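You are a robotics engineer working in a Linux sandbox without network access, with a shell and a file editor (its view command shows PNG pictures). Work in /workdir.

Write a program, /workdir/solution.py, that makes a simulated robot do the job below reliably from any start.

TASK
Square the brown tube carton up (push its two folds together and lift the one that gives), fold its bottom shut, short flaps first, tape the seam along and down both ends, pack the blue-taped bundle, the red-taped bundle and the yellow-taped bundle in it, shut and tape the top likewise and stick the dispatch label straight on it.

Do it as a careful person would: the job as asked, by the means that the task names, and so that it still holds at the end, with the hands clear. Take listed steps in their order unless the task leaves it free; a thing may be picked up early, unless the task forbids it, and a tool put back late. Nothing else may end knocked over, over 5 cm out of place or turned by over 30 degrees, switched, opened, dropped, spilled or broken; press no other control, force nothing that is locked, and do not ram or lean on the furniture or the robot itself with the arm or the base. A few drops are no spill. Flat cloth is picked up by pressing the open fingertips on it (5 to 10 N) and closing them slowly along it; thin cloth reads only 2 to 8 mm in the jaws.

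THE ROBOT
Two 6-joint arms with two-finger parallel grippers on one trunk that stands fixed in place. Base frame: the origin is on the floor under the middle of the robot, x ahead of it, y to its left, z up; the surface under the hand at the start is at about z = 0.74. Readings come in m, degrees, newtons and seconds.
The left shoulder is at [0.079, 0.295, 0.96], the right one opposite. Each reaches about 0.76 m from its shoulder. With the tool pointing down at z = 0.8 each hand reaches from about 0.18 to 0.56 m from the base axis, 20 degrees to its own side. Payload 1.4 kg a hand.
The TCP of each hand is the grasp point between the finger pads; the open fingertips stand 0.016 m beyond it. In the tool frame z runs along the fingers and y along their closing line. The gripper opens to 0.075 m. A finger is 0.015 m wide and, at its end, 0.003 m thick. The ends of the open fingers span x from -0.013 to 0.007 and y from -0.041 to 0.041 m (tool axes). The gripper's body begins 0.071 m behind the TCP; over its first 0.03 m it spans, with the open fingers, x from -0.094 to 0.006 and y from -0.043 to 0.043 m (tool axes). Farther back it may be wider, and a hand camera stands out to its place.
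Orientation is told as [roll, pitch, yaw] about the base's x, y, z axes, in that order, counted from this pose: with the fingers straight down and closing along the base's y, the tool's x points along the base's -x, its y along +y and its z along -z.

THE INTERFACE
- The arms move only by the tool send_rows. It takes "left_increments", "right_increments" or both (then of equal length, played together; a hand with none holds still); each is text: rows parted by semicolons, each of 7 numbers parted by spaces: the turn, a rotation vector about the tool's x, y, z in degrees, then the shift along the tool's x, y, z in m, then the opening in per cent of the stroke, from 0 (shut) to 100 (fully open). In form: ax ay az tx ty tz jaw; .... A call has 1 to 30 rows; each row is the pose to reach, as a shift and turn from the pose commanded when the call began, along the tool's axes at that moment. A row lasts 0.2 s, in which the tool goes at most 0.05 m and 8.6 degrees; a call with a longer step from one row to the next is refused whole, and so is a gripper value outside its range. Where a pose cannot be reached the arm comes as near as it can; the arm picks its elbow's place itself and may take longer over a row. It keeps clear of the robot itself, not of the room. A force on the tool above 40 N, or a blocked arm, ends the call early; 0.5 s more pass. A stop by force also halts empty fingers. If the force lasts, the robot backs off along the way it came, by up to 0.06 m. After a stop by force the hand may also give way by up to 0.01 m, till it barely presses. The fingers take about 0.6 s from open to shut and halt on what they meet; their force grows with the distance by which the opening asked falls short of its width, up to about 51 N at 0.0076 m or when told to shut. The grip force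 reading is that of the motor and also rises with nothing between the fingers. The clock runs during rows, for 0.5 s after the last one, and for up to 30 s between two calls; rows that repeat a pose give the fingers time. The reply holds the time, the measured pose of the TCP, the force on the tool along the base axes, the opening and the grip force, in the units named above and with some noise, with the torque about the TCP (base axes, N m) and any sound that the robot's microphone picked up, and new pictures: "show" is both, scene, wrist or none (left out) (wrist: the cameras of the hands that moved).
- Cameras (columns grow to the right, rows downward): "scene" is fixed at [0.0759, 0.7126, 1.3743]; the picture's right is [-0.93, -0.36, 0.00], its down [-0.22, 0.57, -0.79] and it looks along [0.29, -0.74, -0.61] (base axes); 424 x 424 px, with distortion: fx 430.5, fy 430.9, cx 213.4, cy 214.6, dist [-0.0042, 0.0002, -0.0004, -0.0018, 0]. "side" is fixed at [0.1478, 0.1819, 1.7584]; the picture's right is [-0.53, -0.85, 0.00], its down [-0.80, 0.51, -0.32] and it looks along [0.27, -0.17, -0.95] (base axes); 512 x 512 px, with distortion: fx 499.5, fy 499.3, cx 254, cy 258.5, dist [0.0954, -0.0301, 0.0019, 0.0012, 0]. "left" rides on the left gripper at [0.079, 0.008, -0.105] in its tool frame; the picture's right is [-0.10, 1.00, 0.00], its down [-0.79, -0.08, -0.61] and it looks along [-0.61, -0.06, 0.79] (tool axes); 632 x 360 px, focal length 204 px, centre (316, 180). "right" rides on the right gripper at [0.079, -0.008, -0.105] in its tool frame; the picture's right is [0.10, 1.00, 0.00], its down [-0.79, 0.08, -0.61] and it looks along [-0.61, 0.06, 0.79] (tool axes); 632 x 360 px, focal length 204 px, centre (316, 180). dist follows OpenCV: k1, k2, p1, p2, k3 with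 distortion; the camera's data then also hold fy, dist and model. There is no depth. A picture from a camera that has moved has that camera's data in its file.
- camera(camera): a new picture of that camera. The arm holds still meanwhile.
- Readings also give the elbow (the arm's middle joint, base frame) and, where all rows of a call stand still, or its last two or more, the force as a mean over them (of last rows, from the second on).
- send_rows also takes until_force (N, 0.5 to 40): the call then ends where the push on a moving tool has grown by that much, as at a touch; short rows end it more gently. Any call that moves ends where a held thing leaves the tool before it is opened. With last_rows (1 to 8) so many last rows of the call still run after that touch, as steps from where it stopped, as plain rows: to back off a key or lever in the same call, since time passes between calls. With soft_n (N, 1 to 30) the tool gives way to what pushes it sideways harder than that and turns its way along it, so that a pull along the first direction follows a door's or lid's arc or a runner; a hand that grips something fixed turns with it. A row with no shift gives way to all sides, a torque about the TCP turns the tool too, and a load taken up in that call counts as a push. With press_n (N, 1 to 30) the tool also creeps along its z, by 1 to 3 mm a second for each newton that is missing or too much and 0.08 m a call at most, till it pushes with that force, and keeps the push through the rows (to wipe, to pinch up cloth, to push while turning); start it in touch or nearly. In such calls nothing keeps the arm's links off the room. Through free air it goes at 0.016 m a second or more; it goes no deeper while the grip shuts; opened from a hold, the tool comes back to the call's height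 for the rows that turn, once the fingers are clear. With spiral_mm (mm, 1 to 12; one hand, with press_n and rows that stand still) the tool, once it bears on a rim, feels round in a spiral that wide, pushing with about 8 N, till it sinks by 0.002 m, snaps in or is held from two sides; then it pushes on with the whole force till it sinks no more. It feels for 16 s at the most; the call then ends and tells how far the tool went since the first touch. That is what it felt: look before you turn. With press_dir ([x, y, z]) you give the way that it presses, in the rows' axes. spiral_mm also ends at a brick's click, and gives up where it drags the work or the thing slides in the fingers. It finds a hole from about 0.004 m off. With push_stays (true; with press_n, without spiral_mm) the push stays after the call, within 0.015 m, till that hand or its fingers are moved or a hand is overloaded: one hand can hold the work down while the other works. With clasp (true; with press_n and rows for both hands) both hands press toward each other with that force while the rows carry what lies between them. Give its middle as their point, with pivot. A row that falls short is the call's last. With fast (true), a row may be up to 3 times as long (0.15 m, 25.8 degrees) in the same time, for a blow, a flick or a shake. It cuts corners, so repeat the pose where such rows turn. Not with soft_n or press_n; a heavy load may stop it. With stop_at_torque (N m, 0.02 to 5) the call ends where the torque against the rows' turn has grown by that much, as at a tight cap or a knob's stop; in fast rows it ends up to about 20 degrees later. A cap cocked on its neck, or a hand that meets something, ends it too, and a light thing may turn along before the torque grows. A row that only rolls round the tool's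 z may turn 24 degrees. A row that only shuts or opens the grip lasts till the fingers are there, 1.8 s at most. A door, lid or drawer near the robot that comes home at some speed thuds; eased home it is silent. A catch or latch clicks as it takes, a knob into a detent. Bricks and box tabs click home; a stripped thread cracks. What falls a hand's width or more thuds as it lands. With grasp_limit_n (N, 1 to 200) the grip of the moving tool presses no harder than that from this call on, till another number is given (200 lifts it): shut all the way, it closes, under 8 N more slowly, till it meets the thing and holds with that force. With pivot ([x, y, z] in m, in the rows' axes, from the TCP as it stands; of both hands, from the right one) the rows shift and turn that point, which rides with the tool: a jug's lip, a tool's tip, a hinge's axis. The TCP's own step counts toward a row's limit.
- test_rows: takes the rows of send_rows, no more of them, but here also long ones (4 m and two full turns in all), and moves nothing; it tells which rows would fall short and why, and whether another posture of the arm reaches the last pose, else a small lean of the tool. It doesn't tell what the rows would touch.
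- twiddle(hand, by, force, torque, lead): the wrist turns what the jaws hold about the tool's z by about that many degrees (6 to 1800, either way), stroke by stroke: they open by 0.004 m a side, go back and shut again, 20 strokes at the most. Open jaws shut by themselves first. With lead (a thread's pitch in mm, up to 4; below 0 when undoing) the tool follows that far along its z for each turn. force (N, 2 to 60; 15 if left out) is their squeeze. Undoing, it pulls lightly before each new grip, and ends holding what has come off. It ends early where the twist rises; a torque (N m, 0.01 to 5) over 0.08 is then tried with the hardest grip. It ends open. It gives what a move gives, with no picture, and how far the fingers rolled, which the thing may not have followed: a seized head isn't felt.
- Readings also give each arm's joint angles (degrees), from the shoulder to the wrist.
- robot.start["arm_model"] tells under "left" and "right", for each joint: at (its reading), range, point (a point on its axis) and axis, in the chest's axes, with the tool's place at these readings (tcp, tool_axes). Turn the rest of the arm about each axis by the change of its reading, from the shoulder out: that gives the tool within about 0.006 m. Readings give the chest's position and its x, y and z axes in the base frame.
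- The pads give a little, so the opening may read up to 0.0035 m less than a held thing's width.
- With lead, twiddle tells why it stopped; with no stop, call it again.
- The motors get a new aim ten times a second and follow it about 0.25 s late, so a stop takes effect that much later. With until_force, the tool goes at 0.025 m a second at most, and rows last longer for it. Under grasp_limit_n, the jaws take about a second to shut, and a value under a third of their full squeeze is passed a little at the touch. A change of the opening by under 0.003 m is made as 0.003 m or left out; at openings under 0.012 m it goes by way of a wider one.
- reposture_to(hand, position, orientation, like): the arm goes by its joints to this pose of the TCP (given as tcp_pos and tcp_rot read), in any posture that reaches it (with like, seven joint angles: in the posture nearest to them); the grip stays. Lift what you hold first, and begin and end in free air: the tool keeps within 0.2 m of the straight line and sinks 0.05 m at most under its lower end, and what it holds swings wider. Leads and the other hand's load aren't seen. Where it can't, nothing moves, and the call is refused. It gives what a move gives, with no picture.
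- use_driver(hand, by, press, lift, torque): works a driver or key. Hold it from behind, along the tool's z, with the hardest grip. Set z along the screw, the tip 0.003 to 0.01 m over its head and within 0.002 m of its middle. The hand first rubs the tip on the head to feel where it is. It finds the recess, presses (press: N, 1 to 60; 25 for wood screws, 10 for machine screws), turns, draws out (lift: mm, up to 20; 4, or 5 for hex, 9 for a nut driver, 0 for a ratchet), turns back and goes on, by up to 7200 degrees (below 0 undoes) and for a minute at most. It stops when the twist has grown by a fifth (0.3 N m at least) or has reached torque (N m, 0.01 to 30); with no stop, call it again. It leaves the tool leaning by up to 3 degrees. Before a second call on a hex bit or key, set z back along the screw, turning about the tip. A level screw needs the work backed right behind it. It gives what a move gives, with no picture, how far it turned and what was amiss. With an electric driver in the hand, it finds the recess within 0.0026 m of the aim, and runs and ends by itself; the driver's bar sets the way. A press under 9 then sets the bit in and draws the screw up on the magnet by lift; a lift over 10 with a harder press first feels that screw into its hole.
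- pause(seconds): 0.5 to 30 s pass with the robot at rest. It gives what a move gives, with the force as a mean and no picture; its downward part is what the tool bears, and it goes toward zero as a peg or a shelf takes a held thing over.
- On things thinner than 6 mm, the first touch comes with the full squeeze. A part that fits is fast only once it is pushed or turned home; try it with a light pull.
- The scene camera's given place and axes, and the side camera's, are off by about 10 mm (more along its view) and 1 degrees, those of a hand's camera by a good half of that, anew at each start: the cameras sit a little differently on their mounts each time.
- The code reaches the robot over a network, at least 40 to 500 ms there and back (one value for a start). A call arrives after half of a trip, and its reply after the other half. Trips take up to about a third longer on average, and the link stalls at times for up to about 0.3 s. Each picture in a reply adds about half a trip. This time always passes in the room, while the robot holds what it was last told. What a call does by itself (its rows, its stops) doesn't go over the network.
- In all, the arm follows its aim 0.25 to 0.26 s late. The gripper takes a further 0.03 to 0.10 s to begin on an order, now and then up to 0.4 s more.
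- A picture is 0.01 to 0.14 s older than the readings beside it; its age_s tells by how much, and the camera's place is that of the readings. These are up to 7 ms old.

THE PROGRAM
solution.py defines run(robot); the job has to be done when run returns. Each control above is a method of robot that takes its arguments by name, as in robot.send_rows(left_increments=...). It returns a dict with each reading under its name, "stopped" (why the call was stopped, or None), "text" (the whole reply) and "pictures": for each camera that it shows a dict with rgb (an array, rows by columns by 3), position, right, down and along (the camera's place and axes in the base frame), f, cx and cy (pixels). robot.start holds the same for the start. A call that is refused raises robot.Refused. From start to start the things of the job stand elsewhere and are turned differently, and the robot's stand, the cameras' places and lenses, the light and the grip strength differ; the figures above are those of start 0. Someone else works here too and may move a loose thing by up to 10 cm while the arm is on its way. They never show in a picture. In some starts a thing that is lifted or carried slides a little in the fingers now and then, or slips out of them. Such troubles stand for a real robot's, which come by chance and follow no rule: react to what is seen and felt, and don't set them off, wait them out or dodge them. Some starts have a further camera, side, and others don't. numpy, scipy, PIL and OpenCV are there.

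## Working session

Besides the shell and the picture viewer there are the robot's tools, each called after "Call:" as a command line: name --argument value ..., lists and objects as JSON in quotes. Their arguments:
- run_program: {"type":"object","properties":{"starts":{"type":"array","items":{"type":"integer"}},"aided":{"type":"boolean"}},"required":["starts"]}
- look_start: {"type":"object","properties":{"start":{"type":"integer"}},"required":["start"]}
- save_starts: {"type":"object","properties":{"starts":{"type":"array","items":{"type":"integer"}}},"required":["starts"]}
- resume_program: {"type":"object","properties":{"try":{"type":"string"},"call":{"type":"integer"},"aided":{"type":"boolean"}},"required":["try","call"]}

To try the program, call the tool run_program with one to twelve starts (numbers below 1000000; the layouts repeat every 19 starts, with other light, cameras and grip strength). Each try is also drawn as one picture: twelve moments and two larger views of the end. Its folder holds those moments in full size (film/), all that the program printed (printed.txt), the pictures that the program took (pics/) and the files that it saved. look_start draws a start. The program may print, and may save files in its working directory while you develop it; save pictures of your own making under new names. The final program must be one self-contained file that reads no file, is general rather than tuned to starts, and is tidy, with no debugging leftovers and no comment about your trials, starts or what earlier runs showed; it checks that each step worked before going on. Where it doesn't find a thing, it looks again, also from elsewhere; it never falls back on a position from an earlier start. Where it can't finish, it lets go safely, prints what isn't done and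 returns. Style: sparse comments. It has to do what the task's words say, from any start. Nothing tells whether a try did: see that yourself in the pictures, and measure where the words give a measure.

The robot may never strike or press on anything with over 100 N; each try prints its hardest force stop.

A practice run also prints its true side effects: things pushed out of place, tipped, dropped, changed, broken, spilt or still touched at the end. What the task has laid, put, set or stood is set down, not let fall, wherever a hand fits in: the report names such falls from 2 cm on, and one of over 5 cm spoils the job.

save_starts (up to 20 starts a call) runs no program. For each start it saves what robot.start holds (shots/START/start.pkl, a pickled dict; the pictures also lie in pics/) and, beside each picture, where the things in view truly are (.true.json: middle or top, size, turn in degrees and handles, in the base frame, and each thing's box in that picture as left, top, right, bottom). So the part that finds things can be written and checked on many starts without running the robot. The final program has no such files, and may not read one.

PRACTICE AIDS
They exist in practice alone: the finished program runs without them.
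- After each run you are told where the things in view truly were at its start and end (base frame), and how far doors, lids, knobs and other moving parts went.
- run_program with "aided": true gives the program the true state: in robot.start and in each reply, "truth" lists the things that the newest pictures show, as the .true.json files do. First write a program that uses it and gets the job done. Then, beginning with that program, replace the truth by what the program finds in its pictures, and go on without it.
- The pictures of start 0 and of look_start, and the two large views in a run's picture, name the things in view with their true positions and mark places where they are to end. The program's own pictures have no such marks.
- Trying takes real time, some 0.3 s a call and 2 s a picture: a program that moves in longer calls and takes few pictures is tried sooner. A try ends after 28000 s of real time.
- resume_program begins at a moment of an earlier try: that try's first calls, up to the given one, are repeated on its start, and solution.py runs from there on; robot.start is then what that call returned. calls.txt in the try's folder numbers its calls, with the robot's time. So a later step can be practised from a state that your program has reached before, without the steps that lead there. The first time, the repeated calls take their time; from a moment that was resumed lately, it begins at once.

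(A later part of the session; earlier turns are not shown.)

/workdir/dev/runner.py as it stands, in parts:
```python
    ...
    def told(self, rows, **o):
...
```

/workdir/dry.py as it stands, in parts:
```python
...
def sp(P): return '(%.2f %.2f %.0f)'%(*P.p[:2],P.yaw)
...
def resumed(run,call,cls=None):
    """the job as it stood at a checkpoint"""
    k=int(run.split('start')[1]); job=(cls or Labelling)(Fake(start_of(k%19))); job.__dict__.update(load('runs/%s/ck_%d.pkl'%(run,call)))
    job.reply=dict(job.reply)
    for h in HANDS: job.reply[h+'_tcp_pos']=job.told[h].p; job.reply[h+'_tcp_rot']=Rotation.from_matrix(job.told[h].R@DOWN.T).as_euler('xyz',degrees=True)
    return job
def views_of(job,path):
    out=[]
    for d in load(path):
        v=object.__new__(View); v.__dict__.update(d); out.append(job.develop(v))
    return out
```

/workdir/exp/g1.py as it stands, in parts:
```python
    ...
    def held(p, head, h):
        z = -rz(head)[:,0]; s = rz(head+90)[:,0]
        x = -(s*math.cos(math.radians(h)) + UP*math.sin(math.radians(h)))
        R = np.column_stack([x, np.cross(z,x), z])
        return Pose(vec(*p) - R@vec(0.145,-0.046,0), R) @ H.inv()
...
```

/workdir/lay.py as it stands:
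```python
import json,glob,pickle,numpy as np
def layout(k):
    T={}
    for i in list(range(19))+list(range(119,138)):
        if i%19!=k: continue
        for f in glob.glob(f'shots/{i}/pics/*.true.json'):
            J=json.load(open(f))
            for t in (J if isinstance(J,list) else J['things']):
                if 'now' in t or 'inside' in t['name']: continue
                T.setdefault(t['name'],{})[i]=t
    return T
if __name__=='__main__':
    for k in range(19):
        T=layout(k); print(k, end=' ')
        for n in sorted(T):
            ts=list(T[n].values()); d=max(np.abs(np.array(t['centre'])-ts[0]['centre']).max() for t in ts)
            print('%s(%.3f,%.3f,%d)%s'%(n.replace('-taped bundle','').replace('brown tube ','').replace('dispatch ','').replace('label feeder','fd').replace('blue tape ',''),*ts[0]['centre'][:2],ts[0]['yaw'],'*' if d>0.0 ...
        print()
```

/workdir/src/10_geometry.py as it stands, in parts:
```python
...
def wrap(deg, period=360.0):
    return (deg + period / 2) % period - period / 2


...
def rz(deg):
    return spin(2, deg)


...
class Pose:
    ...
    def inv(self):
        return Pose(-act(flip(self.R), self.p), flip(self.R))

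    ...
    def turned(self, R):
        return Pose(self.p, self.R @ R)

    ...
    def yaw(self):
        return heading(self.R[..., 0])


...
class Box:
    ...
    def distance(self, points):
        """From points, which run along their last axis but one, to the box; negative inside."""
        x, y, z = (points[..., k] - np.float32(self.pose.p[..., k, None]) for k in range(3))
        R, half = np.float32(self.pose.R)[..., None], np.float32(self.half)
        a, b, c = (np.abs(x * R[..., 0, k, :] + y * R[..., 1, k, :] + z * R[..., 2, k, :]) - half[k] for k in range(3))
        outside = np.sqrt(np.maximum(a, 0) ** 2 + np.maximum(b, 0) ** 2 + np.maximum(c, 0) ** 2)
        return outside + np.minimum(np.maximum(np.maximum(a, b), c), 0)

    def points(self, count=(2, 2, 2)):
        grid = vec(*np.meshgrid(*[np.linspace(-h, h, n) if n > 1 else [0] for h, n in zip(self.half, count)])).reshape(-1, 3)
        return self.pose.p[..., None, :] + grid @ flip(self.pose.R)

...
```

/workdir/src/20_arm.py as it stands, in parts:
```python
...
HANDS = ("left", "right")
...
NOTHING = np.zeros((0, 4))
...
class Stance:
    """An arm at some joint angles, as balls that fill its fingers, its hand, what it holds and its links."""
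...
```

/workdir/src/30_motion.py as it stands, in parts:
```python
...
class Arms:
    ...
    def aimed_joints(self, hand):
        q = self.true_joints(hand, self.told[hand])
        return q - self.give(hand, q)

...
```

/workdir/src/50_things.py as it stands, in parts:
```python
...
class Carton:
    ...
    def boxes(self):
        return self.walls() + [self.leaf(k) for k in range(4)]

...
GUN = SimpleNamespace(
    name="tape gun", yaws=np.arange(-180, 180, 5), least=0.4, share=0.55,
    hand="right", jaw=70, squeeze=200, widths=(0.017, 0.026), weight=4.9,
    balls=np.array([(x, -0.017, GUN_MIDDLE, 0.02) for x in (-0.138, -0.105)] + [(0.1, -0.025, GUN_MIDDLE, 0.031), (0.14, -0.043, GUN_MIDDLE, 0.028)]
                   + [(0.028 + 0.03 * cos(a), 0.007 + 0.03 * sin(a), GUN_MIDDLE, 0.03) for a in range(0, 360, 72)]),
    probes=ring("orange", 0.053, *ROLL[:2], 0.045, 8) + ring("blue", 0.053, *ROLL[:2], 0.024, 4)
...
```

```bash
cd /workdir && cp -r src old/src_127
cat dev/dev.py | head -c 3500; echo; tail -c 2500 dev/runner.py; cat exp/lat.py exp/look.py | head -c 3000; ./py t4.py 2>&1 | cut -c1-200
```

```text
# ======================= development aids
import pickle, time, sys, zlib, base64
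np.set_printoptions(precision=3, suppress=True, linewidth=200)
TRUTH = {}
STD = ("time_s", "left_", "right_", "chest ", "left joints allow", "right joints allow", "stops so far", "taken")
class Spy:
    def __init__(self, robot, n=0):
        self.r = robot; self.start = robot.start; self.Refused = robot.Refused; self.n = n; self.t = 0; self.eat(robot.start)
    def eat(self, r):
        t = r.get("truth") or []
        if isinstance(t, dict): t = t.get("things", t)
        for x in t: TRUTH[x["name"]] = dict(x, n=self.n)
        self.t = r.get("time_s", self.t)
    def __getattr__(self, name):
        f = getattr(self.r, name)
        def g(**kw):
            self.n += 1
            try: r = f(**kw)
            except self.Refused as e: log("   <%d %s> REFUSED %s" % (self.n, name, e)); raise
            self.eat(r)
            extra = [l for l in r["text"].split("\n") if l and not l.startswith(STD)]
            if extra: log("   <%d %s> %s" % (self.n, name, " | ".join(extra)[:130]))
            return r
        return g
def log(*a):
    with open("log.txt", "a") as f: print(*a, file=f)
def show(P):
    return "(%.4f %.4f %.4f|%.1f)" % (*P.p, P.yaw)
def state_of(job):
    return {k: v for k, v in job.__dict__.items() if k not in ("robot", "reply", "first_views", "views")}
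def plain(views):
    return [{k: v for k, v in view.__dict__.items() if k not in ("rgb", "tints", "front")} for view in views]
def pack(o):
    if isinstance(o, (Pose, Box)) or type(o).__name__ in ("Carton", "Lying"): return ("@", type(o).__name__, pack(o.__dict__))
    if isinstance(o, dict): return {k: pack(v) for k, v in o.items()}
    if isinstance(o, list): return [pack(v) for v in o]
    return o
def unpack(o):
    if isinstance(o, tuple) and len(o) == 3 and isinstance(o[0], str) and o[0] == "@":
        x = object.__new__(globals()[o[1]]); x.__dict__.update(unpack(o[2])); return x
    if isinstance(o, dict): return {k: unpack(v) for k, v in o.items()}
    if isinstance(o, list): return [unpack(v) for v in o]
    return o
def save(name, o): pickle.dump(pack(o), open(name, "wb"))
def load(name): return unpack(pickle.load(open(name, "rb")))

 % (robot.n, np.round(1000 * (G @ ROLLER)).astype(int), hh(G), np.round(np.degrees(G.R[::2, 2])).astype(int), np.round(1000 * (E @ NOSE)).astype(int), hh(E),
                        np.round(F.R.T @ self.felt("right", self.grips[GUN.name].inv() @ NOSE), 1)), re.sub(r"gun\(.*?\)", "", changes()))
                elif VERBOSE and not last.get("going"):
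                    log("%4d     " % robot.n + " ".join("%s%s f%s w%.1f" % (h[0].upper(), "[%.0f %.0f %.1f]" % tuple(1000 * (self.tool(h) @ TIP)), np.round(self.felt(h), 1), 1000 * self.width(h)) for h in rows),
                        changes())
    cls.send = told; go = cls.go
    def going(self, *a, **k):
        last["going"] = 1
        try: go(self, *a, **k)
        finally: last["going"] = 0
    cls.go = going
    wrap_("draw", lambda *a: last.update(drawing=1), lambda *a: last.update(drawing=0))
    for name in CHECKPOINTS:
        if hasattr(cls, name): wrap_(name, checkpoint)
    def surveyed(name, a, r, t): log("  ".join("%s %s" % (n, sp(p)) for n, p in job.at.items()))
    def keep(name, a, r, t): save("v_survey.pkl", plain(a[0]))
    def spied(name, a, r, t): save("v_survey.pkl", plain(a[1])) if "footing" not in vars(job) and a[0] is LEAFLET or a[0].name not in job.at and r is None else 0
    wrap_("survey", None, surveyed); wrap_("map_table", None, keep); wrap_("spy", None, spied); wrap_("shoot", None, shot); wrap_("fit", None, fitted); wrap_("inspect", fresh, seen); wrap_("locate", fresh, seen)
    wrap_("check", fresh, checked); wrap_("best", None, planned); wrap_("best_spot", None, spotted); wrap_("go"); wrap_("stand_by"); wrap_("move")
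TAPE_ONLY = 1
CHECKPOINTS = "lay_tape survey park open_up slide crack square stand crease trap roll_in haul flatten turn_gun tape shift topple put_in stick take_label lay_label wipe free_hands drag finish".split()
def run(robot):
    robot = Spy(robot, FIRST); job = JOB(robot)
    if STATE: job.__dict__.update(unpack(pickle.loads(zlib.decompress(base64.b64decode(STATE)))))
    instrument(job, robot); t = time.process_time()
    try:
        for stage in STAGES:
            log("%4d == %s" % (robot.n, stage)); save("ck_%d.pkl" % robot.n, state_of(job)); exec(stage if "(" in stage else "job.%s()" % stage)
    except Trouble as e: print("TROUBLE", stage, e)
    except Exception: print(traceback.format_exc()[-900:])
    log("%4d END t=%.0f cpu=%.0f" % (robot.n, robot.t, time.process_time() - t)); save("ck_%d.pkl" % robot.n, state_of(job)); save("truth.pkl", TRUTH)
def lateral(self):
    lean = -2.03
    m = self.prepare(self.taping, lean=lean)
    m = self.suited(self.taping, self.carton, m.c)
    for z, down, jaw in ((0.062, 0, 100), (0.045, 6, 100), (0.035, 9, 75), (0.025, 11, 58), (0.015, 11, 45), (0.005, 11, 35)):
        self.straddle(self.move, 0.05, jaw={"left": jaw}, left=pushing("left", m.astride(z), -down * UP))
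    self.straddle(self.bear_down, "left", m.astride(0.003))
    log(str({n: t.get("now") for n, t in TRUTH.items() if "now" in t}))
    for dy in (-0.004, 0, 0.003, 0.006, 0.009, 0.012, 0.015, 0.02):
        s = self.suited(self.taping, self.carton.but(at=self.carton.at.along(y=dy)), m.c)
        if "rip" in self.draw(s, UP_THE_END[:3]): break
        self.draw(s, UP_THE_END[1::-1])
    self.draw(s, UP_THE_END[3:])
    self.draw(s, ONTO_THE_TOP[:-1])
    for k, x in enumerate(np.arange(-0.1, -0.01, 0.01)):
        s = self.suited(self.taping, self.carton.but(at=self.carton.at.along(y=dy - 0.003 * k)), m.c)
        self.draw(s, [(x, TOP, 72, 0, 7.5)])
def ends(self):
    carton = self.carton
    for k, hand in ((0, "left"), (2, "right")):
        wall = carton.wall(k); facing = wall.yaw + 180
        if self.peer(hand, wall @ vec(0, 0, -0.02), (facing - 65, facing, facing + 65, 12), (10, 40, 62, 8), (0.15, 0.22, 0.45), self.wary(0.03)): self.shoot(hand)
    self.shoot(*self.fixed)
Labelling.taped = lambda self: True
0 563 true-est -3 | shares [0.75 0.48 0.84 0.87] own 0.69 lat 0.9 | slip [ 0.4 -0.5  0.2] 0.57 | gun -2.4 0.28 n19 => -3.3
10 821 true-est 4 | shares [0.75 0.78 0.93 0.98] own 0.65 lat -3.5 | slip [ 1.6  2.6 -2.1] 0.46 | gun 5.8 0.53 n40 => 9.3
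10 1178 true-est 10 | shares [0.75 0.51 0.93 0.93] own 0.55 lat 0.9 | slip [-0.6  0.8  0.7] 0.58 | gun 6.8 0.55 n42 => 5.9
11 548 true-est -4 | shares [0.75 0.76 0.78 0.97] own 0.76 lat -0.7 | slip [ 0.6 -0.7  0.3] 0.72 | gun -2.2 0.49 n33 => -1.6
13 335 true-est 0 | shares [0.75 0.82 0.96 0.98] own 0.81 lat -0.6 | slip [0.8 0.3 0.3] 0.63 | gun -0.4 0.48 n38 => 0.2
13 623 true-est -8 | shares [0.75 0.54 0.98 0.94] own 0.62 lat -0.1 | slip [ 0.2 -2.  -0.8] 0.71 | gun -0.0 0.48 n37 => 0.1
13 773 true-est -10 | shares [0.75 0.57 0.99 0.94] own 0.59 lat 0.1 | slip [ 0.5  0.6 -2.9] 0.71 | gun -0.0 0.51 n40 => -0.1
17 446 true-est -5 | shares [0.75 0.43 0.99 0.95] own 0.45 lat 2.4 | slip [0.6 0.7 0.7] 0.57 | gun -8.5 0.34 n24 => -10.9
17 733 true-est -3 | shares [0.75 0.33 0.97 0.97] own 0.33 lat 0.6 | slip [ 0.1  0.8 -0. ] 0.64 | gun -6.8 0.31 n22 => -7.3
2 317 true-est -14 | shares [0.75 0.45 0.92 0.46] own 0.44 lat -1.1 | slip [ 1.4  2.5 -3.2] 0.63 | gun -6.5 0.36 n28 => -5.4
9 295 true-est 4 | shares [0.75 0.5  0.84 0.98] own 0.54 lat 0.6 | slip [ 1.9 -1.7  1.8] 0.59 | gun -4.6 0.28 n20 => -5.3
```

```bash
cd /workdir && cat > t5.py <<'E'
from dry import *
import re,glob
ims=[]
for run,call in (('123_start10',821),('123_start13',623),('123_start2',317),('123_start0',563)):
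    job=resumed(run,call); n=min(int(f.split('_')[-1][:-4]) for f in glob.glob('runs/%s/v_[0-9]*.pkl'%run) if int(f.split('_')[-1][:-4])>call)
    job.held['right']=NOTHING
    V={v.camera:v for v in views_of(job,'runs/%s/v_%d.pkl'%(run,n))}
    ims.append(np.hstack([np.uint8(np.clip(V[h].rgb[...,::-1],0,255)) for h in HANDS]))
cv2.imwrite('v/m.png',np.vstack(ims))
E
./py t5.py
```

```text
(no output)
```

View /workdir/v/m.png

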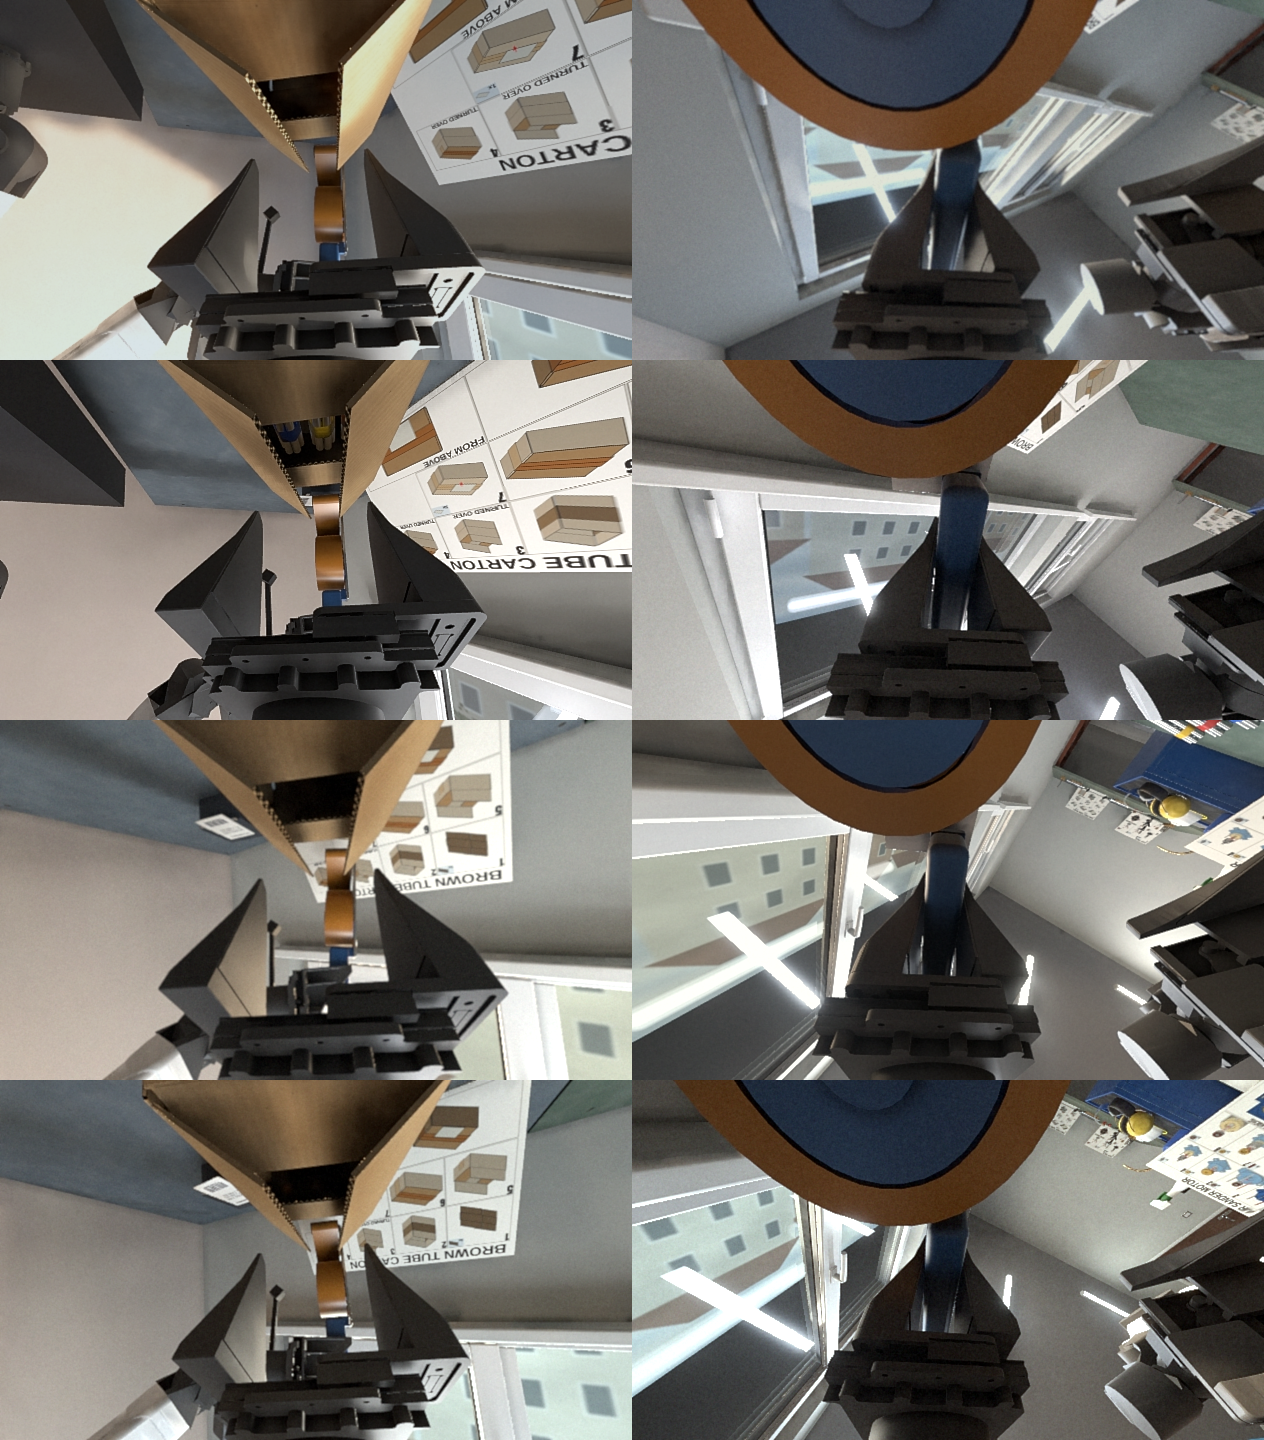

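```bash
cd /workdir && grep -n "blocked\|would meet\|force on" runs/123_start{0,10,17,13,9}/log.txt | cut -c1-190 | head -30; ./rg 123_start17 446 460 170 | head -24;  ./rg 123_start17 733 750 170 | head -24
```

```text
runs/123_start0/log.txt:797:   <914 send_rows> left hand out of reach, approached as far as the arm can: row 4 (row 4: the arm would meet the robot's body; short by 0.014 m and 
runs/123_start0/log.txt:838:   <965 send_rows> left hand out of reach, approached as far as the arm can: row 4 (row 4: the arm would meet the robot's body; short by 0.005 m and 
runs/123_start0/log.txt:879:   <1016 send_rows> left hand out of reach, approached as far as the arm can: row 4 (row 4: the arm would meet the robot's body; short by 0.01 m and 2
runs/123_start0/log.txt:920:   <1067 send_rows> left hand out of reach, approached as far as the arm can: row 4 (row 4: the arm would meet the robot's body; short by 0.013 m and 
runs/123_start0/log.txt:961:   <1118 send_rows> left hand out of reach, approached as far as the arm can: row 4 (row 4: the arm would meet the robot's body; short by 0.012 m and 
runs/123_start0/log.txt:1002:   <1169 send_rows> left hand out of reach, approached as far as the arm can: row 4 (row 4: the arm would meet the robot's body; short by 0.013 m and 
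runs/123_start0/log.txt:1043:   <1220 send_rows> left hand out of reach, approached as far as the arm can: row 3 (row 3: the arm would meet the robot's body; short by 0.004 m and 
runs/123_start0/log.txt:1084:   <1271 send_rows> left hand out of reach, approached as far as the arm can: row 4 (row 4: the arm would meet the robot's body; short by 0.006 m and 
runs/123_start10/log.txt:3:   <31 send_rows> right hand out of reach, approached as far as the arm can: row 19 (row 19: the arm would meet the robot's body; short by 0.005 m a
runs/123_start10/log.txt:977:   <1125 send_rows> right hand out of reach, approached as far as the arm can: row 20 (row 20: the arm would meet the robot's body; short by 0.004 m a
runs/123_start10/log.txt:1059:   <1214 send_rows> right hand out of reach, approached as far as the arm can: row 4 (row 4: the arm would meet the other arm; short by 0.009 m and 1.
runs/123_start10/log.txt:1066:   <1221 send_rows> the right forearm leant on something, up to 19 N | stopped in row 14 (right hand): the arm was blocked; the commanded pose is now 
runs/123_start10/log.txt:1070:   <1224 send_rows> the right forearm leant on something, up to 14 N | stopped in row 3 (right hand): the arm was blocked; the commanded pose is now t
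runs/123_start10/log.txt:1075:   <1227 send_rows> the right forearm leant on something, up to 11 N | stopped in row 3 (right hand): the arm was blocked; the commanded pose is now t
runs/123_start10/log.txt:1081:   <1231 send_rows> the right forearm leant on something, up to 29 N | stopped in row 4 (right hand): the arm was blocked; the commanded pose is now t
runs/123_start10/log.txt:1087:   <1234 send_rows> the right forearm leant on something, up to 12 N | stopped in row 3 (right hand): the arm was blocked; the commanded pose is now t
runs/123_start10/log.txt:1092:   <1237 send_rows> the right forearm leant on something, up to 10 N | stopped in row 5 (right hand): the arm was blocked; the commanded pose is now t
runs/123_start10/log.txt:1096:   <1239 send_rows> the right forearm leant on something, up to 20 N | stopped in row 4 (right hand): the arm was blocked (forearm on something outsid
runs/123_start17/log.txt:292:   <364 send_rows> stopped in row 2 (left hand): the arm was blocked (hand on something outside); the commanded pose is now the measured one
runs/123_start17/log.txt:333:   <415 send_rows> stopped in row 2 (left hand): the arm was blocked (hand on something outside); the commanded pose is now the measured one
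runs/123_start17/log.txt:724:   <832 send_rows> stopped in row 1 (left hand): the force on the tool passed its limit at 40 N (the readings are from after the stop); the commanded
runs/123_start9/log.txt:558:   <633 send_rows> stopped in row 21 (left hand): the arm was blocked (hand on something outside); the commanded pose is now the measured one
 446 grip tape gun [1.7 0.3 -5.6 -0.1 -1.8 0.2] share 0.91 n 268 est [0.341 -0.457 0.799] true(0.341 -0.459 0.796 58.0) tilt 0
 446 LAY_TAPE -0.4784971740808163 t=688
 446 plan taping 24 [lean=-0.478 astride_at=0.061 astride_swing=-3.08 astride_lean=46.7 aside_at=0.0046 aside_swing=31.7 aside_lean=47.4] 0.5s
 449 L[273 401 986.2] f[0.1 -0.1 -0.4] w74.9 gun(598 -151 1079 -36)
 454 inspect True C(0.445 -0.054 145.0) c90 f[83 58 84 54] share [0.73] n 397 true(0.395 -0.121 0.871 -34.0)
 458 grip tape gun [0.5 0.8 -0.6 0.1 -0.4 -0.5] share 0.51 n 239 est [0.599 -0.16 1.076] true(0.598 -0.151 1.080 -36.0) tilt 89
 459 L[397 -17 984.3] f[-0.1 -0. 0.3] w74.9 
 460 L[386 -10 949.2] f[0.4 -0.5 -4.6] w74.9 bb62 fb63
 733 grip tape gun [1.5 0.5 -5.5 -0.1 -1.4 0.2] share 0.88 n 246 est [0.347 -0.455 0.8] true(0.347 -0.457 0.796 57.0) tilt 1
 733 LAY_TAPE -6.470140605222923 t=1167
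 733 plan taping 22 [lean=-6.47 astride_at=0.0612 astride_swing=-1.76 astride_lean=47.4 aside_at=0.00822 aside_swing=24.9 aside_lean=45.2] 0.5s
 736 L[273 402 985.6] f[-0. 0.1 0.1] w74.9 gun(591 -156 1002 -34)
 741 inspect True C(0.433 -0.067 145.7) c90 f[84 52 86 51] share [0.69] n 393 true(0.385 -0.132 0.792 146.0)
 745 grip tape gun [0. 0.4 0.6 0.5 -0.5 -0.3] share 0.52 n 227 est [0.592 -0.165 0.999] true(0.591 -0.156 1.002 -34.0) tilt 89
 746 L[383 -32 906.9] f[1.3 -1.1 -1.7] w74.9 
 747 L[374 -24 875.2] f[0.1 -0. -4.5] w74.9 bt59 ft57 lt88 rt88
 748 L[371 -21 861.5] f[0.2 -0.2 -7.3] w56.2 bt74 ft75
 749 L[370 -21 851.8] f[0.1 0.2 -9.1] w42.7 bt84 ft84 lt89 rt89
 750 L[370 -21 845.2] f[2.3 -1.8 -12.3] w33.8 bt90 ft90
```

```bash
cd /workdir && ./rg 123_start17 350 368 200 | head -16; echo; ./rg 123_start17 818 836 200 | head -20; echo; ./rg 123_start0 895 916 200 | head -22; echo;  ./rg 123_start10 1178 1222 170 | grep -v true.\\[ | head -40
```

```text
 352 inspect True C(0.462 -0.071 148.6) c91 f[82 49 86 48] share [0.66] n 361 true(0.417 -0.141 0.871 -30.0)
 356 grip tape gun [4.7 0.7 0.6 0.7 -1.7 -0.4] share 0.51 n 225 est [0.625 -0.167 1.073] true(0.623 -0.158 1.076 -28.0) tilt 91
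 357 L[411 -39 984.7] f[0. -0.4 -0.2] w74.6 
 358 L[404 -32 951.7] f[0.7 -0.3 -5.1] w74.9 bb59 fb61
 359 L[401 -31 937.5] f[-0.3 0.1 -7.] w55.9 bb76 fb78 lb89 rb89
 360 L[400 -29 926.4] f[0.1 -0.1 -9.4] w43.4 bb88 fb88
 361 L[402 -33 924.0] f[1.1 -0.7 -11.] w33.6 bb90 fb90
 362 L[409 -39 923.4] f[0.3 0. -11.3] w26.4 
 363 L[409 -41 922.9] f[-0.3 0.5 -11.] w26.4 
 <364 stopped in row 2 (left hand): the arm was blocked (hand on something outside)
 364 L[427 -55 947.9] f[0. 0. 0.] w26.6 gun(610 -159 1041 -51) bb74 fb71
 364 TROUBLE in move: a move was cut short (stopped in row 2 (left hand): the arm 
 364 FREE_HANDS t=567
 366 L[393 -33 1027.2] f[-1.2 1.1 1.3] w26.4 car(413 -136 871 -31) bb51 fb52 rb87
 368 R[554 -202 1182.1] f[-1.3 -0.6 -0.3] w21.8 gun(554 -232 1121 -92) car(404 -132 871 -32)

 822 inspect True C(0.436 -0.060 145.4) c90 f[91 94 91 91] share [0.64] n 339 true(0.385 -0.132 0.792 146.0)
 826 grip tape gun [1.1 0.2 1.5 0.1 -2.4 -0.2] share 0.50 n 217 est [0.586 -0.171 0.999] true(0.588 -0.160 1.001 -25.0) tilt 92
 827 L[386 -25 906.7] f[0.8 -0.4 -1.] w74.9 
 828 L[363 -4 853.1] f[0.1 -0.2 -0.7] w74.9 
 829 L[360 -1 846.9] f[3.2 -2.3 -8.4] w55.9 
 830 L[358 -5 845.4] f[6.4 -4.2 -15.7] w43.7 
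 831 L[359 -7 845.0] f[10.1 -6.6 -21.4] w34.6 
 <832 stopped in row 1 (left hand): the force on the tool passed its limit at 40 N (the readings are from after the stop); the commanded
 832 L[372 -20 849.6] f[0. 0. 0.] w26.4 gun(575 -162 967 -46) car(395 -140 792 146)
 832 TROUBLE in move: a move was cut short (stopped in row 1 (left hand): the forc
 832 FREE_HANDS t=1337
 834 L[342 4 910.7] f[-1.2 1.2 2.1] w26.4 
 836 R[526 -196 1094.0] f[-0.7 -0.2 -0.] w21.8 gun(528 -227 1040 -64)

 897 L[275 402 985.9] f[-0.1 -0. -0.2] w75.1 gun(551 -138 999 -34)
 902 inspect True C(0.401 -0.049 144.7) c90 f[86 51 86 52] share [0.6] n 340 true(0.350 -0.111 0.792 146.0)
 906 grip tape gun [0.1 2. -1.1 0.9 -0.5 0.7] share 0.52 n 210 est [0.56 -0.155 0.999] true(0.551 -0.138 0.999 -34.0) tilt 90
 907 L[351 -13 906.8] f[0.5 -0.6 -0.9] w75.1 r(430 1 765 -124)
 908 L[340 -5 874.6] f[0.5 -0.8 -5.1] w75.1 bt59 ft57 lt88 rt88
 909 L[339 -4 863.7] f[1.5 -1. -9.] w56.0 bt73 ft71
 910 L[339 -1 850.7] f[0.5 -0.1 -9.1] w43.5 bt85 ft85 lt89
 911 L[338 -2 845.3] f[2.3 -1.9 -12.4] w33.6 bt90 ft90 rt90
 912 L[339 -3 845.1] f[6.5 -5.4 -19.6] w27.0 
 913 L[339 -3 845.0] f[7.4 -6.1 -20.9] w27.0 
 <914 left hand out of reach, approached as far as the arm can: row 4 (row 4: the arm would meet the robot's body; short by 0.014 m and 
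 914 L[338 1 840.1] f[0. 0. 0.] w27.0 
 914 TROUBLE in move: a move was cut short (out of reach)
 914 FREE_HANDS t=1606
 916 L[305 20 943.0] f[-0.8 0.6 1.2] w26.7 bt52 ft51 lt87 rt87

1178 grip tape gun [1.2 0.2 -3.6 0.2 -1.9 0.2] share 0.78 n 256 est [0.32 -0.541 0.797] true(0.330 -0.539 0.794 57.0) tilt 0
1178 LAY_TAPE -8.716673713954115 t=2158
1178 plan taping 7 [lean=-8.72 astride_at=0.0592 astride_swing=-1.83 astride_lean=44.4 aside_at=0.0057 aside_swing=46.5 aside_lean=57.6] 0.4s
1181 L[274 400 986.7] f[0.1 -0. -0.] w75.0 bea(-5 480 744 180) gun(417 -337 1003 -66)
1186 inspect True C(0.334 -0.163 112.9) c91 f[87 54 86 48] share [0.69] n 354 true(0.277 -0.195 0.792 113.0)
1190 grip tape gun [-0.5 1.7 -0.7 -0.2 -0.2 0.6] share 0.43 n 161 est [0.408 -0.338 1.001] true(0.417 -0.337 1.002 -66.0) tilt 91
1191 L[314 -108 907.4] f[0.8 -1.2 -1.8] w75.0 
1192 L[307 -97 876.1] f[0. -1. -5.2] w75.0 bt60 ft58
1193 L[306 -96 865.0] f[0.3 -0.4 -7.9] w55.7 bt74 ft71 rt89
1194 L[304 -96 853.7] f[0.3 -0.7 -10.1] w43.4 bt85 ft84 lt89
1195 L[304 -96 847.1] f[0.8 -1.6 -11.6] w33.9 bt90 ft90
1196 L[304 -97 846.0] f[2.6 -5.6 -16.7] w26.6 
1197 L[304 -97 845.9] f[3. -6.3 -17.8] w26.6 
1198 L[302 -96 843.8] f[2.1 -4.6 -21.3] w26.6 
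 <1199 heard: rip, rip
1201 L[305 -96 845.6] f[2.2 -4.5 -17.] w26.6 
 <1202 heard: rip
1204 L[312 -104 894.8] f[-0.7 1.5 1.9] w25.8 
1205 L[407 -122 884.2] f[-0.1 1.1 0.9] w0.0 
1208 inspect True C(0.337 -0.161 114.0) c91 f[90 91 90 91] share [0.78] n 349 true(0.277 -0.195 0.792 113.0)
 <1209 heard: rip, rip, rip, rip
 <1210 heard: rip
1211 L[353 -148 851.6] f[-0. -1.6 -1.6] w0.0 
1212 L[354 -150 845.9] f[-0.2 0.3 -11.5] w0.0 
1213 L[357 -149 844.5] f[-0.2 0.1 -15.5] w0.0 
 <1214 right hand out of reach, approached as far as the arm can: row 4 (row 4: the arm would meet the other arm; short by 0.009 m and 1.
1214 TROUBLE in move: a move was cut short (out of reach)
1214 FREE_HANDS t=2229
 <1219 heard: snap
 <1221 the right forearm leant on something, up to 19 N | stopped in row 14 (right hand): the arm was blocked; the commanded pose is now 
1221 TROUBLE in move: a move was cut short (stopped in row 14 (right hand): the ar
1221 FREE_HANDS t=2254
```

```bash
cd /workdir && ./rg 123_start10 1214 1241 230 | head -40; grep -c "held thing left" runs/123_start*/log.txt; ls runs/123_start10/film | head -20
```

```text
 <1214 right hand out of reach, approached as far as the arm can: row 4 (row 4: the arm would meet the other arm; short by 0.009 m and 1.
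1214 true [113 0 17] h31 n[0 0] | est [111 0 13] h33 | f[-2.3 -1.8 -4.5] 
1214 TROUBLE in move: a move was cut short (out of reach)
1214 FREE_HANDS t=2229
1216 true [113 0 17] h31 n[0 0] | est [111 0 14] h33 | f[-2.3 -1.9 -4.5] 
1218 true [115 16 47] h31 n[0 0] | est [111 17 46] h33 | f[0.4 -0.3 0.8] 
 <1219 heard: snap
 <1221 the right forearm leant on something, up to 19 N | stopped in row 14 (right hand): the arm was blocked; the commanded pose is now 
1221 true [-327 -28 17] h178 n[11 56] | est [-337 -29 20] h178 | f[0.1 -0.4 -2.6] 
1221 TROUBLE in move: a move was cut short (stopped in row 14 (right hand): the ar
1221 FREE_HANDS t=2254
 <1224 the right forearm leant on something, up to 14 N | stopped in row 3 (right hand): the arm was blocked; the commanded pose is now t
1224 true [-324 -3 -29] h169 n[10 56] | est [-332 -3 -28] h169 | f[0.1 -0.5 -2.5] 
1224 TROUBLE in move: a move was cut short (stopped in row 3 (right hand): the arm
1224 FREE_HANDS t=2257
 <1226 reposture_to> the right forearm leant on something, up to 7 N
 <1227 the right forearm leant on something, up to 11 N | stopped in row 3 (right hand): the arm was blocked; the commanded pose is now t
1227 true [-316 17 -58] h165 n[9 56] | est [-327 16 -56] h165 | f[0.1 -0.6 -2.5] 
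1227 TROUBLE in move: a move was cut short (stopped in row 3 (right hand): the arm
1227 FREE_HANDS t=2260
 <1229 reposture_to> the right forearm leant on something, up to 5 N
1230 true [-317 25 -1] h161 n[11 56] | est [-327 23 2] h161 | f[-0. 0.4 0.2] 
 <1231 the right forearm leant on something, up to 29 N | stopped in row 4 (right hand): the arm was blocked; the commanded pose is now t
1231 true [-308 25 -28] h167 n[7 57] | est [-318 23 -26] h167 | f[0. -0.6 -2.5] 
1231 TROUBLE in move: a move was cut short (stopped in row 4 (right hand): the arm
1231 FREE_HANDS t=2266
 <1232 reposture_to> the right forearm leant on something, up to 6 N
 <1233 reposture_to> the right forearm leant on something, up to 4 N
 <1234 the right forearm leant on something, up to 12 N | stopped in row 3 (right hand): the arm was blocked; the commanded pose is now t
1234 true [-311 37 -53] h161 n[8 56] | est [-321 36 -51] h161 | f[0.1 -0.7 -2.5] 
1234 TROUBLE in move: a move was cut short (stopped in row 3 (right hand): the arm
1234 FREE_HANDS t=2269
 <1236 reposture_to> the right forearm leant on something, up to 6 N
 <1237 the right forearm leant on something, up to 10 N | stopped in row 5 (right hand): the arm was blocked; the commanded pose is now t
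1237 true [-314 51 -57] h156 n[9 55] | est [-323 49 -56] h156 | f[0.1 -0.8 -2.6] 
1237 TROUBLE in move: a move was cut short (stopped in row 5 (right hand): the arm
 <1238 reposture_to> the right forearm leant on something, up to 9 N
 <1239 the right forearm leant on something, up to 20 N | stopped in row 4 (right hand): the arm was blocked (forearm on something outsid
1239 true [-313 45 -64] h158 n[8 56] | est [-322 46 -62] h158 | f[0.1 -0.8 -2.5] 
1239 TROUBLE in move: a move was cut short (stopped in row 4 (right hand): the arm
runs/123_start0/log.txt:1
runs/123_start10/log.txt:0
runs/123_start11/log.txt:0
runs/123_start13/log.txt:1
runs/123_start17/log.txt:1
runs/123_start2/log.txt:0
runs/123_start3/log.txt:0
runs/123_start9/log.txt:0
00_0s.png
01_1071s.png
02_1498s.png
03_1698s.png
04_1809s.png
05_1892s.png
06_1980s.png
07_2057s.png
08_2113s.png
09_2133s.png
10_2175s.png
11_2275s.png
```

```bash
cd /workdir && cat > t5.py <<'E'
from dry import *
job=resumed('123_start10',1224)
print(job.told['right'].p, job.jaw, job.offset['right'].round(1))
q=job.aimed_joints('right'); print(q.round(0)); s=Stance('right',q,0,job.held['right'])
for name,g in job.boxes.items():
    for i,b in enumerate(g):
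        d=1000*(b.distance(s.centres)-s.radii)
        if d.min()<60: print(name,i,d.argmin(),len(d),d.min().round(0),s.centres[d.argmin()].round(3), b.pose.p.round(3), b.pose.yaw.round(0))
print(s.centres[-12:].round(3))
print(job.at[GUN.name].p, job.homes[GUN.name].p)
E
./py t5.py; ls runs/123_start10/*.png runs/123_start10/pics | tail -5
```

```text
[ 0.355 -0.636  0.824] {'left': 0, 'right': 0} [ 0.1  0.3 -0.5  3.1 -0.1 -2.4]
[-57.  43.  86.  46.   5.  62.]
trunk 3 41 42 -83.0 [ 0.082 -0.334  0.982] [ 0.06  -0.3    0.919] 0.0
label 0 24 42 60.0 [ 0.458 -0.463  0.787] [ 0.523 -0.324  0.778] -9.0
walls 1 32 42 57.0 [ 0.335 -0.716  0.977] [ 0.528 -1.329  0.74 ] -92.0
[[ 0.3   -0.662  0.969]
 [ 0.317 -0.688  0.965]
 [ 0.335 -0.716  0.977]
 [ 0.297 -0.658  1.039]
 [ 0.278 -0.629  1.073]
 [ 0.258 -0.599  1.108]
 [ 0.235 -0.564  1.135]
 [ 0.204 -0.517  1.173]
 [ 0.17  -0.465  1.149]
 [ 0.139 -0.42   1.091]
 [ 0.109 -0.374  1.033]
 [ 0.082 -0.334  0.982]]
[ 0.32  -0.543  0.74 ] [ 0.329 -0.502  0.74 ]
995_scene.png
996_side.json
996_side.png
999_left.json
999_left.png
```

View /workdir/runs/123_start10/film/11_2275s.png

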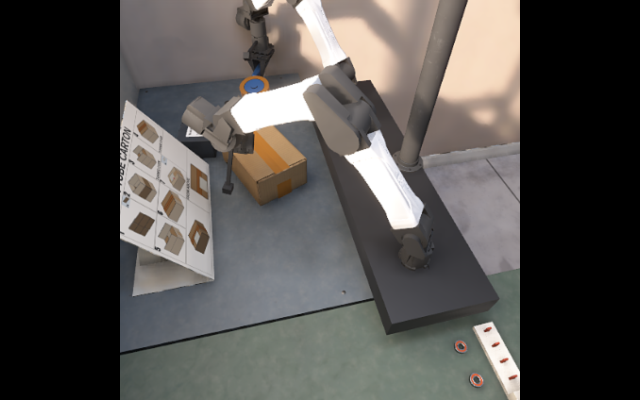

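```bash
cd /workdir && cat > t5.py <<'E'
from dry import *
import glob
for k in (0,2,3,9,10,11,13,17):
    run='123_start%d'%k; call=sorted(int(f.split('_')[-1][:-4]) for f in glob.glob('runs/%s/ck_*.pkl'%run))[1]
    job=resumed(run,call); g=job.at[GUN.name]; F=g.turned(rz(-5)); T=F.inv()@job.table.pose; c=(F.inv()@job.table.points()); 
    print(k,sp(g),'yaw %.1f'%wrap(T.yaw,90),'x %.2f..%.2f y %.2f..%.2f'%(c[:,0].min(),c[:,0].max(),c[:,1].min(),c[:,1].max()),len(job.boxes['walls']),{n:(F.inv()@p).p[:2].round(2).tolist() for n,p in job.at.items() if n in('label','leaflet','carton')})
E
./py t5.py
```

```text
0 (0.34 -0.45 3) yaw 0.8 x -0.21..0.46 y -0.23..0.83 2 {'carton': [-0.01, 0.39], 'label': [0.17, 0.22], 'leaflet': [0.2, 0.54]}
2 (0.41 -0.59 5) yaw 1.3 x -0.22..0.45 y -0.23..0.84 2 {'carton': [-0.01, 0.36], 'label': [0.16, 0.17], 'leaflet': [0.22, 0.49]}
3 (0.77 -0.07 50) yaw 1.4 x -0.22..0.50 y -0.23..0.82 2 {'carton': [-0.01, 0.4], 'label': [0.19, 0.22], 'leaflet': [0.21, 0.56]}
9 (0.33 -0.60 4) yaw 1.7 x -0.26..0.44 y -0.23..0.84 2 {'carton': [-0.1, 0.4], 'label': [0.18, 0.17], 'leaflet': [0.21, 0.48]}
10 (0.33 -0.50 4) yaw -1.2 x -0.22..0.69 y -0.35..0.84 2 {'carton': [-0.03, 0.38], 'label': [0.17, 0.18], 'leaflet': [0.16, 0.49]}
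11 (0.74 -0.09 51) yaw 1.1 x -0.22..0.45 y -0.22..0.83 2 {'carton': [-0.04, 0.41], 'label': [0.19, 0.2], 'leaflet': [0.23, 0.51]}
13 (0.35 -0.60 5) yaw 0.7 x -0.25..0.44 y -0.22..0.84 2 {'carton': [-0.07, 0.4], 'label': [0.17, 0.16], 'leaflet': [0.2, 0.49]}
17 (0.40 -0.50 4) yaw 0.8 x -0.21..0.44 y -0.22..0.84 2 {'carton': [-0.04, 0.41], 'label': [0.19, 0.2], 'leaflet': [0.33, 0.67]}
```

```bash
cd /workdir && ./rg 123_start9 540 566 190 | head -30; for r in 0 13 17 11; do grep -A9 "CREASE" runs/123_start$r/log.txt | grep "f\[.*w0" | awk 'NR%3==2' | cut -c1-90 | head -4; done
```

```text
 540 L[391 0 957.9] f[0.1 -0.4 -0.4] w0.0 b(369 174 765 -7) car(333 184 792 83) lt-1 r(469 166 765 -6) y(417 173 765 -6)
 543 inspect False C(0.404 0.137 85.1) c90 f[3 2 52 5] share [0.34] n 114 true(0.333 0.184 0.792 83.0)
 549 locate None C(0.410 0.173 82.5) c89 f[2 3 1 8] share [0.81, 0.81, 0.88, 0.81, 0.73, 0.66, 0.56, 0.55] n 391 true(0.333 0.184 0.792 83.0)
 549 taped False 
 549 plan hauling 11 [lean=36.6 along=0.0799] 0.2s
 549 plan hauling 11 [lean=74 along=0.088] 0.2s
 549 plan hauling 11 [lean=35 along=0.0817] 0.2s
 549 plan hauling 11 [lean=74 along=0.088] 0.2s
 549 plan creasing 31 [swing=8.88 lean=71.7 along=0.00306] 0.1s
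 549 CREASE 2 t=1031
 549 plan creasing 31 [swing=8.88 lean=71.7 along=0.00306] 0.1s
 554 inspect True C(0.409 0.172 83.6) c90 f[2 2 0 5] share [0.76] n 331 true(0.333 0.184 0.792 83.0)
 555 L[399 21 926.6] f[0.4 -1. -0.4] w0.0 
 556 L[400 68 914.9] f[2.6 9.1 -16.4] w0.0 b(373 209 765 -8) car(337 220 792 82) lt2 r(473 198 765 -7) y(421 206 765 -7)
 557 L[398 36 956.9] f[-0.1 0.4 0.1] w0.0 lt-2 y(421 209 765 -7)
 560 inspect False C(0.409 0.172 83.6) c90 f[2 2 52 5] share [0.36] n 113 true(0.338 0.222 0.792 82.0)
 566 locate None C(0.414 0.209 82.0) c90 f[3 3 2 7] share [0.73, 0.73, 0.8, 0.73, 0.62, 0.52, 0.41, 0.41] n 282 true(0.338 0.222 0.792 82.0)
 566 taped False 
 566 plan hauling 10 [lean=26.3 along=0.08] 0.2s
 566 plan hauling 11 [lean=74 along=0.088] 0.2s
 566 plan hauling 10 [lean=27.1 along=0.0823] 0.2s
 566 plan hauling 11 [lean=74 along=0.088] 0.2s
 566 plan creasing 28 [swing=12.6 lean=71.5 along=0.00406] 0.1s
 566 CREASE 2 t=1059
 566 plan creasing 28 [swing=12.6 lean=71.5 along=0.00406] 0.2s
 434     L[390 -47 906.9] f[ 0.7 -3.3 -5.1] w0.0 rb103
 458     R[369 159 1006.4] f[ 0.4  0.6 -0.1] w0.0 
 778     L[379 25 971.1] f[ 0.  -0.1  0.3] w0.0 
 785     L[373 -109 956.6] f[-0.3  1.5  0.5] w0.0 lt53
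 191     L[399 -105 897.5] f[ 0.3 -0.3 -3.5] w0.0 car(318 -52 871 -84) bb-2 lw88 rb115
 202     R[381 107 1004.1] f[-0.3 -0.6  0.9] w0.0 
 513     L[393 -3 970.1] f[-0.2  0.4  1.5] w0.0 
 520     L[382 -133 957.9] f[ 0.2 -0.5 -0.2] w0.0 lt53
 230     L[389 -92 897.7] f[-0.7  1.6 -2.8] w0.0 car(295 -42 871 -79) bb-2 lb-2 lw88 rb113
 241     R[355 116 1004.2] f[ 0.1 -0.6 -0.1] w0.0 
 624     L[404 24 969.9] f[-0.1 -0.1  0.9] w0.0 
 631     L[402 -109 958.3] f[ 0.2 -0.8 -0.5] w0.0 lt53
 221     L[407 31 905.7] f[ 0.3 -0.3 -3.6] w0.0 rb114
 232     R[357 236 1002.3] f[0.2 0.5 0.5] w0.0 
```

```bash
cd /workdir && grep -n "TURN_GUN\|check tape gun\|TROUBLE\|FREE_H" runs/123_start11/log.txt | cut -c1-170 | head -14;  grep -n "TURN_GUN\|check tape gun\|TROUBLE\|FREE_H\|SLID" runs/123_start13/log.txt | cut -c1-170 | tail -32
```

```text
32:  84  TROUBLE in check_grip: the blue bundle has slid in the fingers
33:  84 FREE_HANDS   t=136
261: 318 TURN_GUN (0.596 -0.174 66.1)  t=546
264: 328   check tape gun False (0.741 -0.089 50.7) true(0.737 -0.110 0.769 50.0)
266: 332   check tape gun True (0.741 -0.089 50.7) true(0.737 -0.110 0.769 50.0)
276: 384  TROUBLE in check: the tape gun is nowhere to be seen
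277: 384 FREE_HANDS   t=638
290: 392 TURN_GUN (0.592 -0.174 66.9)  t=647
292: 437  TROUBLE in check: the tape gun is nowhere to be seen
293: 437 FREE_HANDS   t=717
306: 445 TURN_GUN (0.591 -0.174 67.0)  t=727
308: 490  TROUBLE in check: the tape gun is nowhere to be seen
309: 490 FREE_HANDS   t=792
322: 498 TURN_GUN (0.591 -0.173 67.3)  t=802
661: 753 FREE_HANDS   t=1365
674: 766   check tape gun True (0.320 -0.577 68.9) true(0.309 -0.576 0.769 68.0)
722: 826   check tape gun True (0.322 -0.580 68.4) true(0.311 -0.579 0.769 67.0)
725: 829  TROUBLE in lay_tape: the tape does not run along the seam and down both ends
726: 829 FREE_HANDS   t=1511
740: 838 TURN_GUN (0.308 -0.516 65.4)  t=1524
742: 843   check tape gun True (0.321 -0.577 68.4) true(0.311 -0.579 0.769 67.0)
749: 856   check tape gun True (0.322 -0.574 68.3) true(0.311 -0.578 0.769 67.0)
756: 869   check tape gun True (0.322 -0.573 68.3) true(0.311 -0.578 0.769 67.0)
763: 882   check tape gun True (0.322 -0.573 68.0) true(0.311 -0.578 0.769 67.0)
770: 895   check tape gun True (0.322 -0.572 67.9) true(0.311 -0.577 0.769 67.0)
776: 904  TROUBLE in turn_gun: the tape gun cannot be taken hold of
777: 904 FREE_HANDS   t=1612
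790: 917   check tape gun True (0.323 -0.578 68.0) true(0.311 -0.577 0.769 67.0)
839: 977   check tape gun True (0.328 -0.577 67.7) true(0.316 -0.577 0.769 66.0)
842: 980  TROUBLE in lay_tape: the tape does not run along the seam and down both ends
843: 980 FREE_HANDS   t=1758
857: 994   check tape gun True (0.328 -0.578 67.3) true(0.316 -0.577 0.769 66.0)
906:1054   check tape gun True (0.330 -0.583 67.1) true(0.319 -0.581 0.769 66.0)
909:1057  TROUBLE in lay_tape: the tape does not run along the seam and down both ends
910:1057 FREE_HANDS   t=1908
924:1066 TURN_GUN (0.299 -0.515 67.0)  t=1921
926:1071   check tape gun True (0.330 -0.577 66.8) true(0.319 -0.581 0.769 66.0)
933:1084   check tape gun True (0.331 -0.575 66.6) true(0.319 -0.581 0.769 66.0)
940:1097   check tape gun True (0.331 -0.576 66.6) true(0.319 -0.581 0.769 66.0)
947:1110   check tape gun True (0.330 -0.575 66.5) true(0.319 -0.581 0.769 66.0)
954:1123   check tape gun True (0.331 -0.575 66.4) true(0.319 -0.580 0.769 65.0)
960:1132  TROUBLE in turn_gun: the tape gun cannot be taken hold of
961:1132 FREE_HANDS   t=2009
974:1145   check tape gun True (0.329 -0.582 66.5) true(0.319 -0.580 0.769 65.0)
1023:1206   check tape gun True (0.334 -0.582 65.9) true(0.323 -0.581 0.769 65.0)
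1026:1209  TROUBLE in lay_tape: the tape does not run along the seam and down both ends
```

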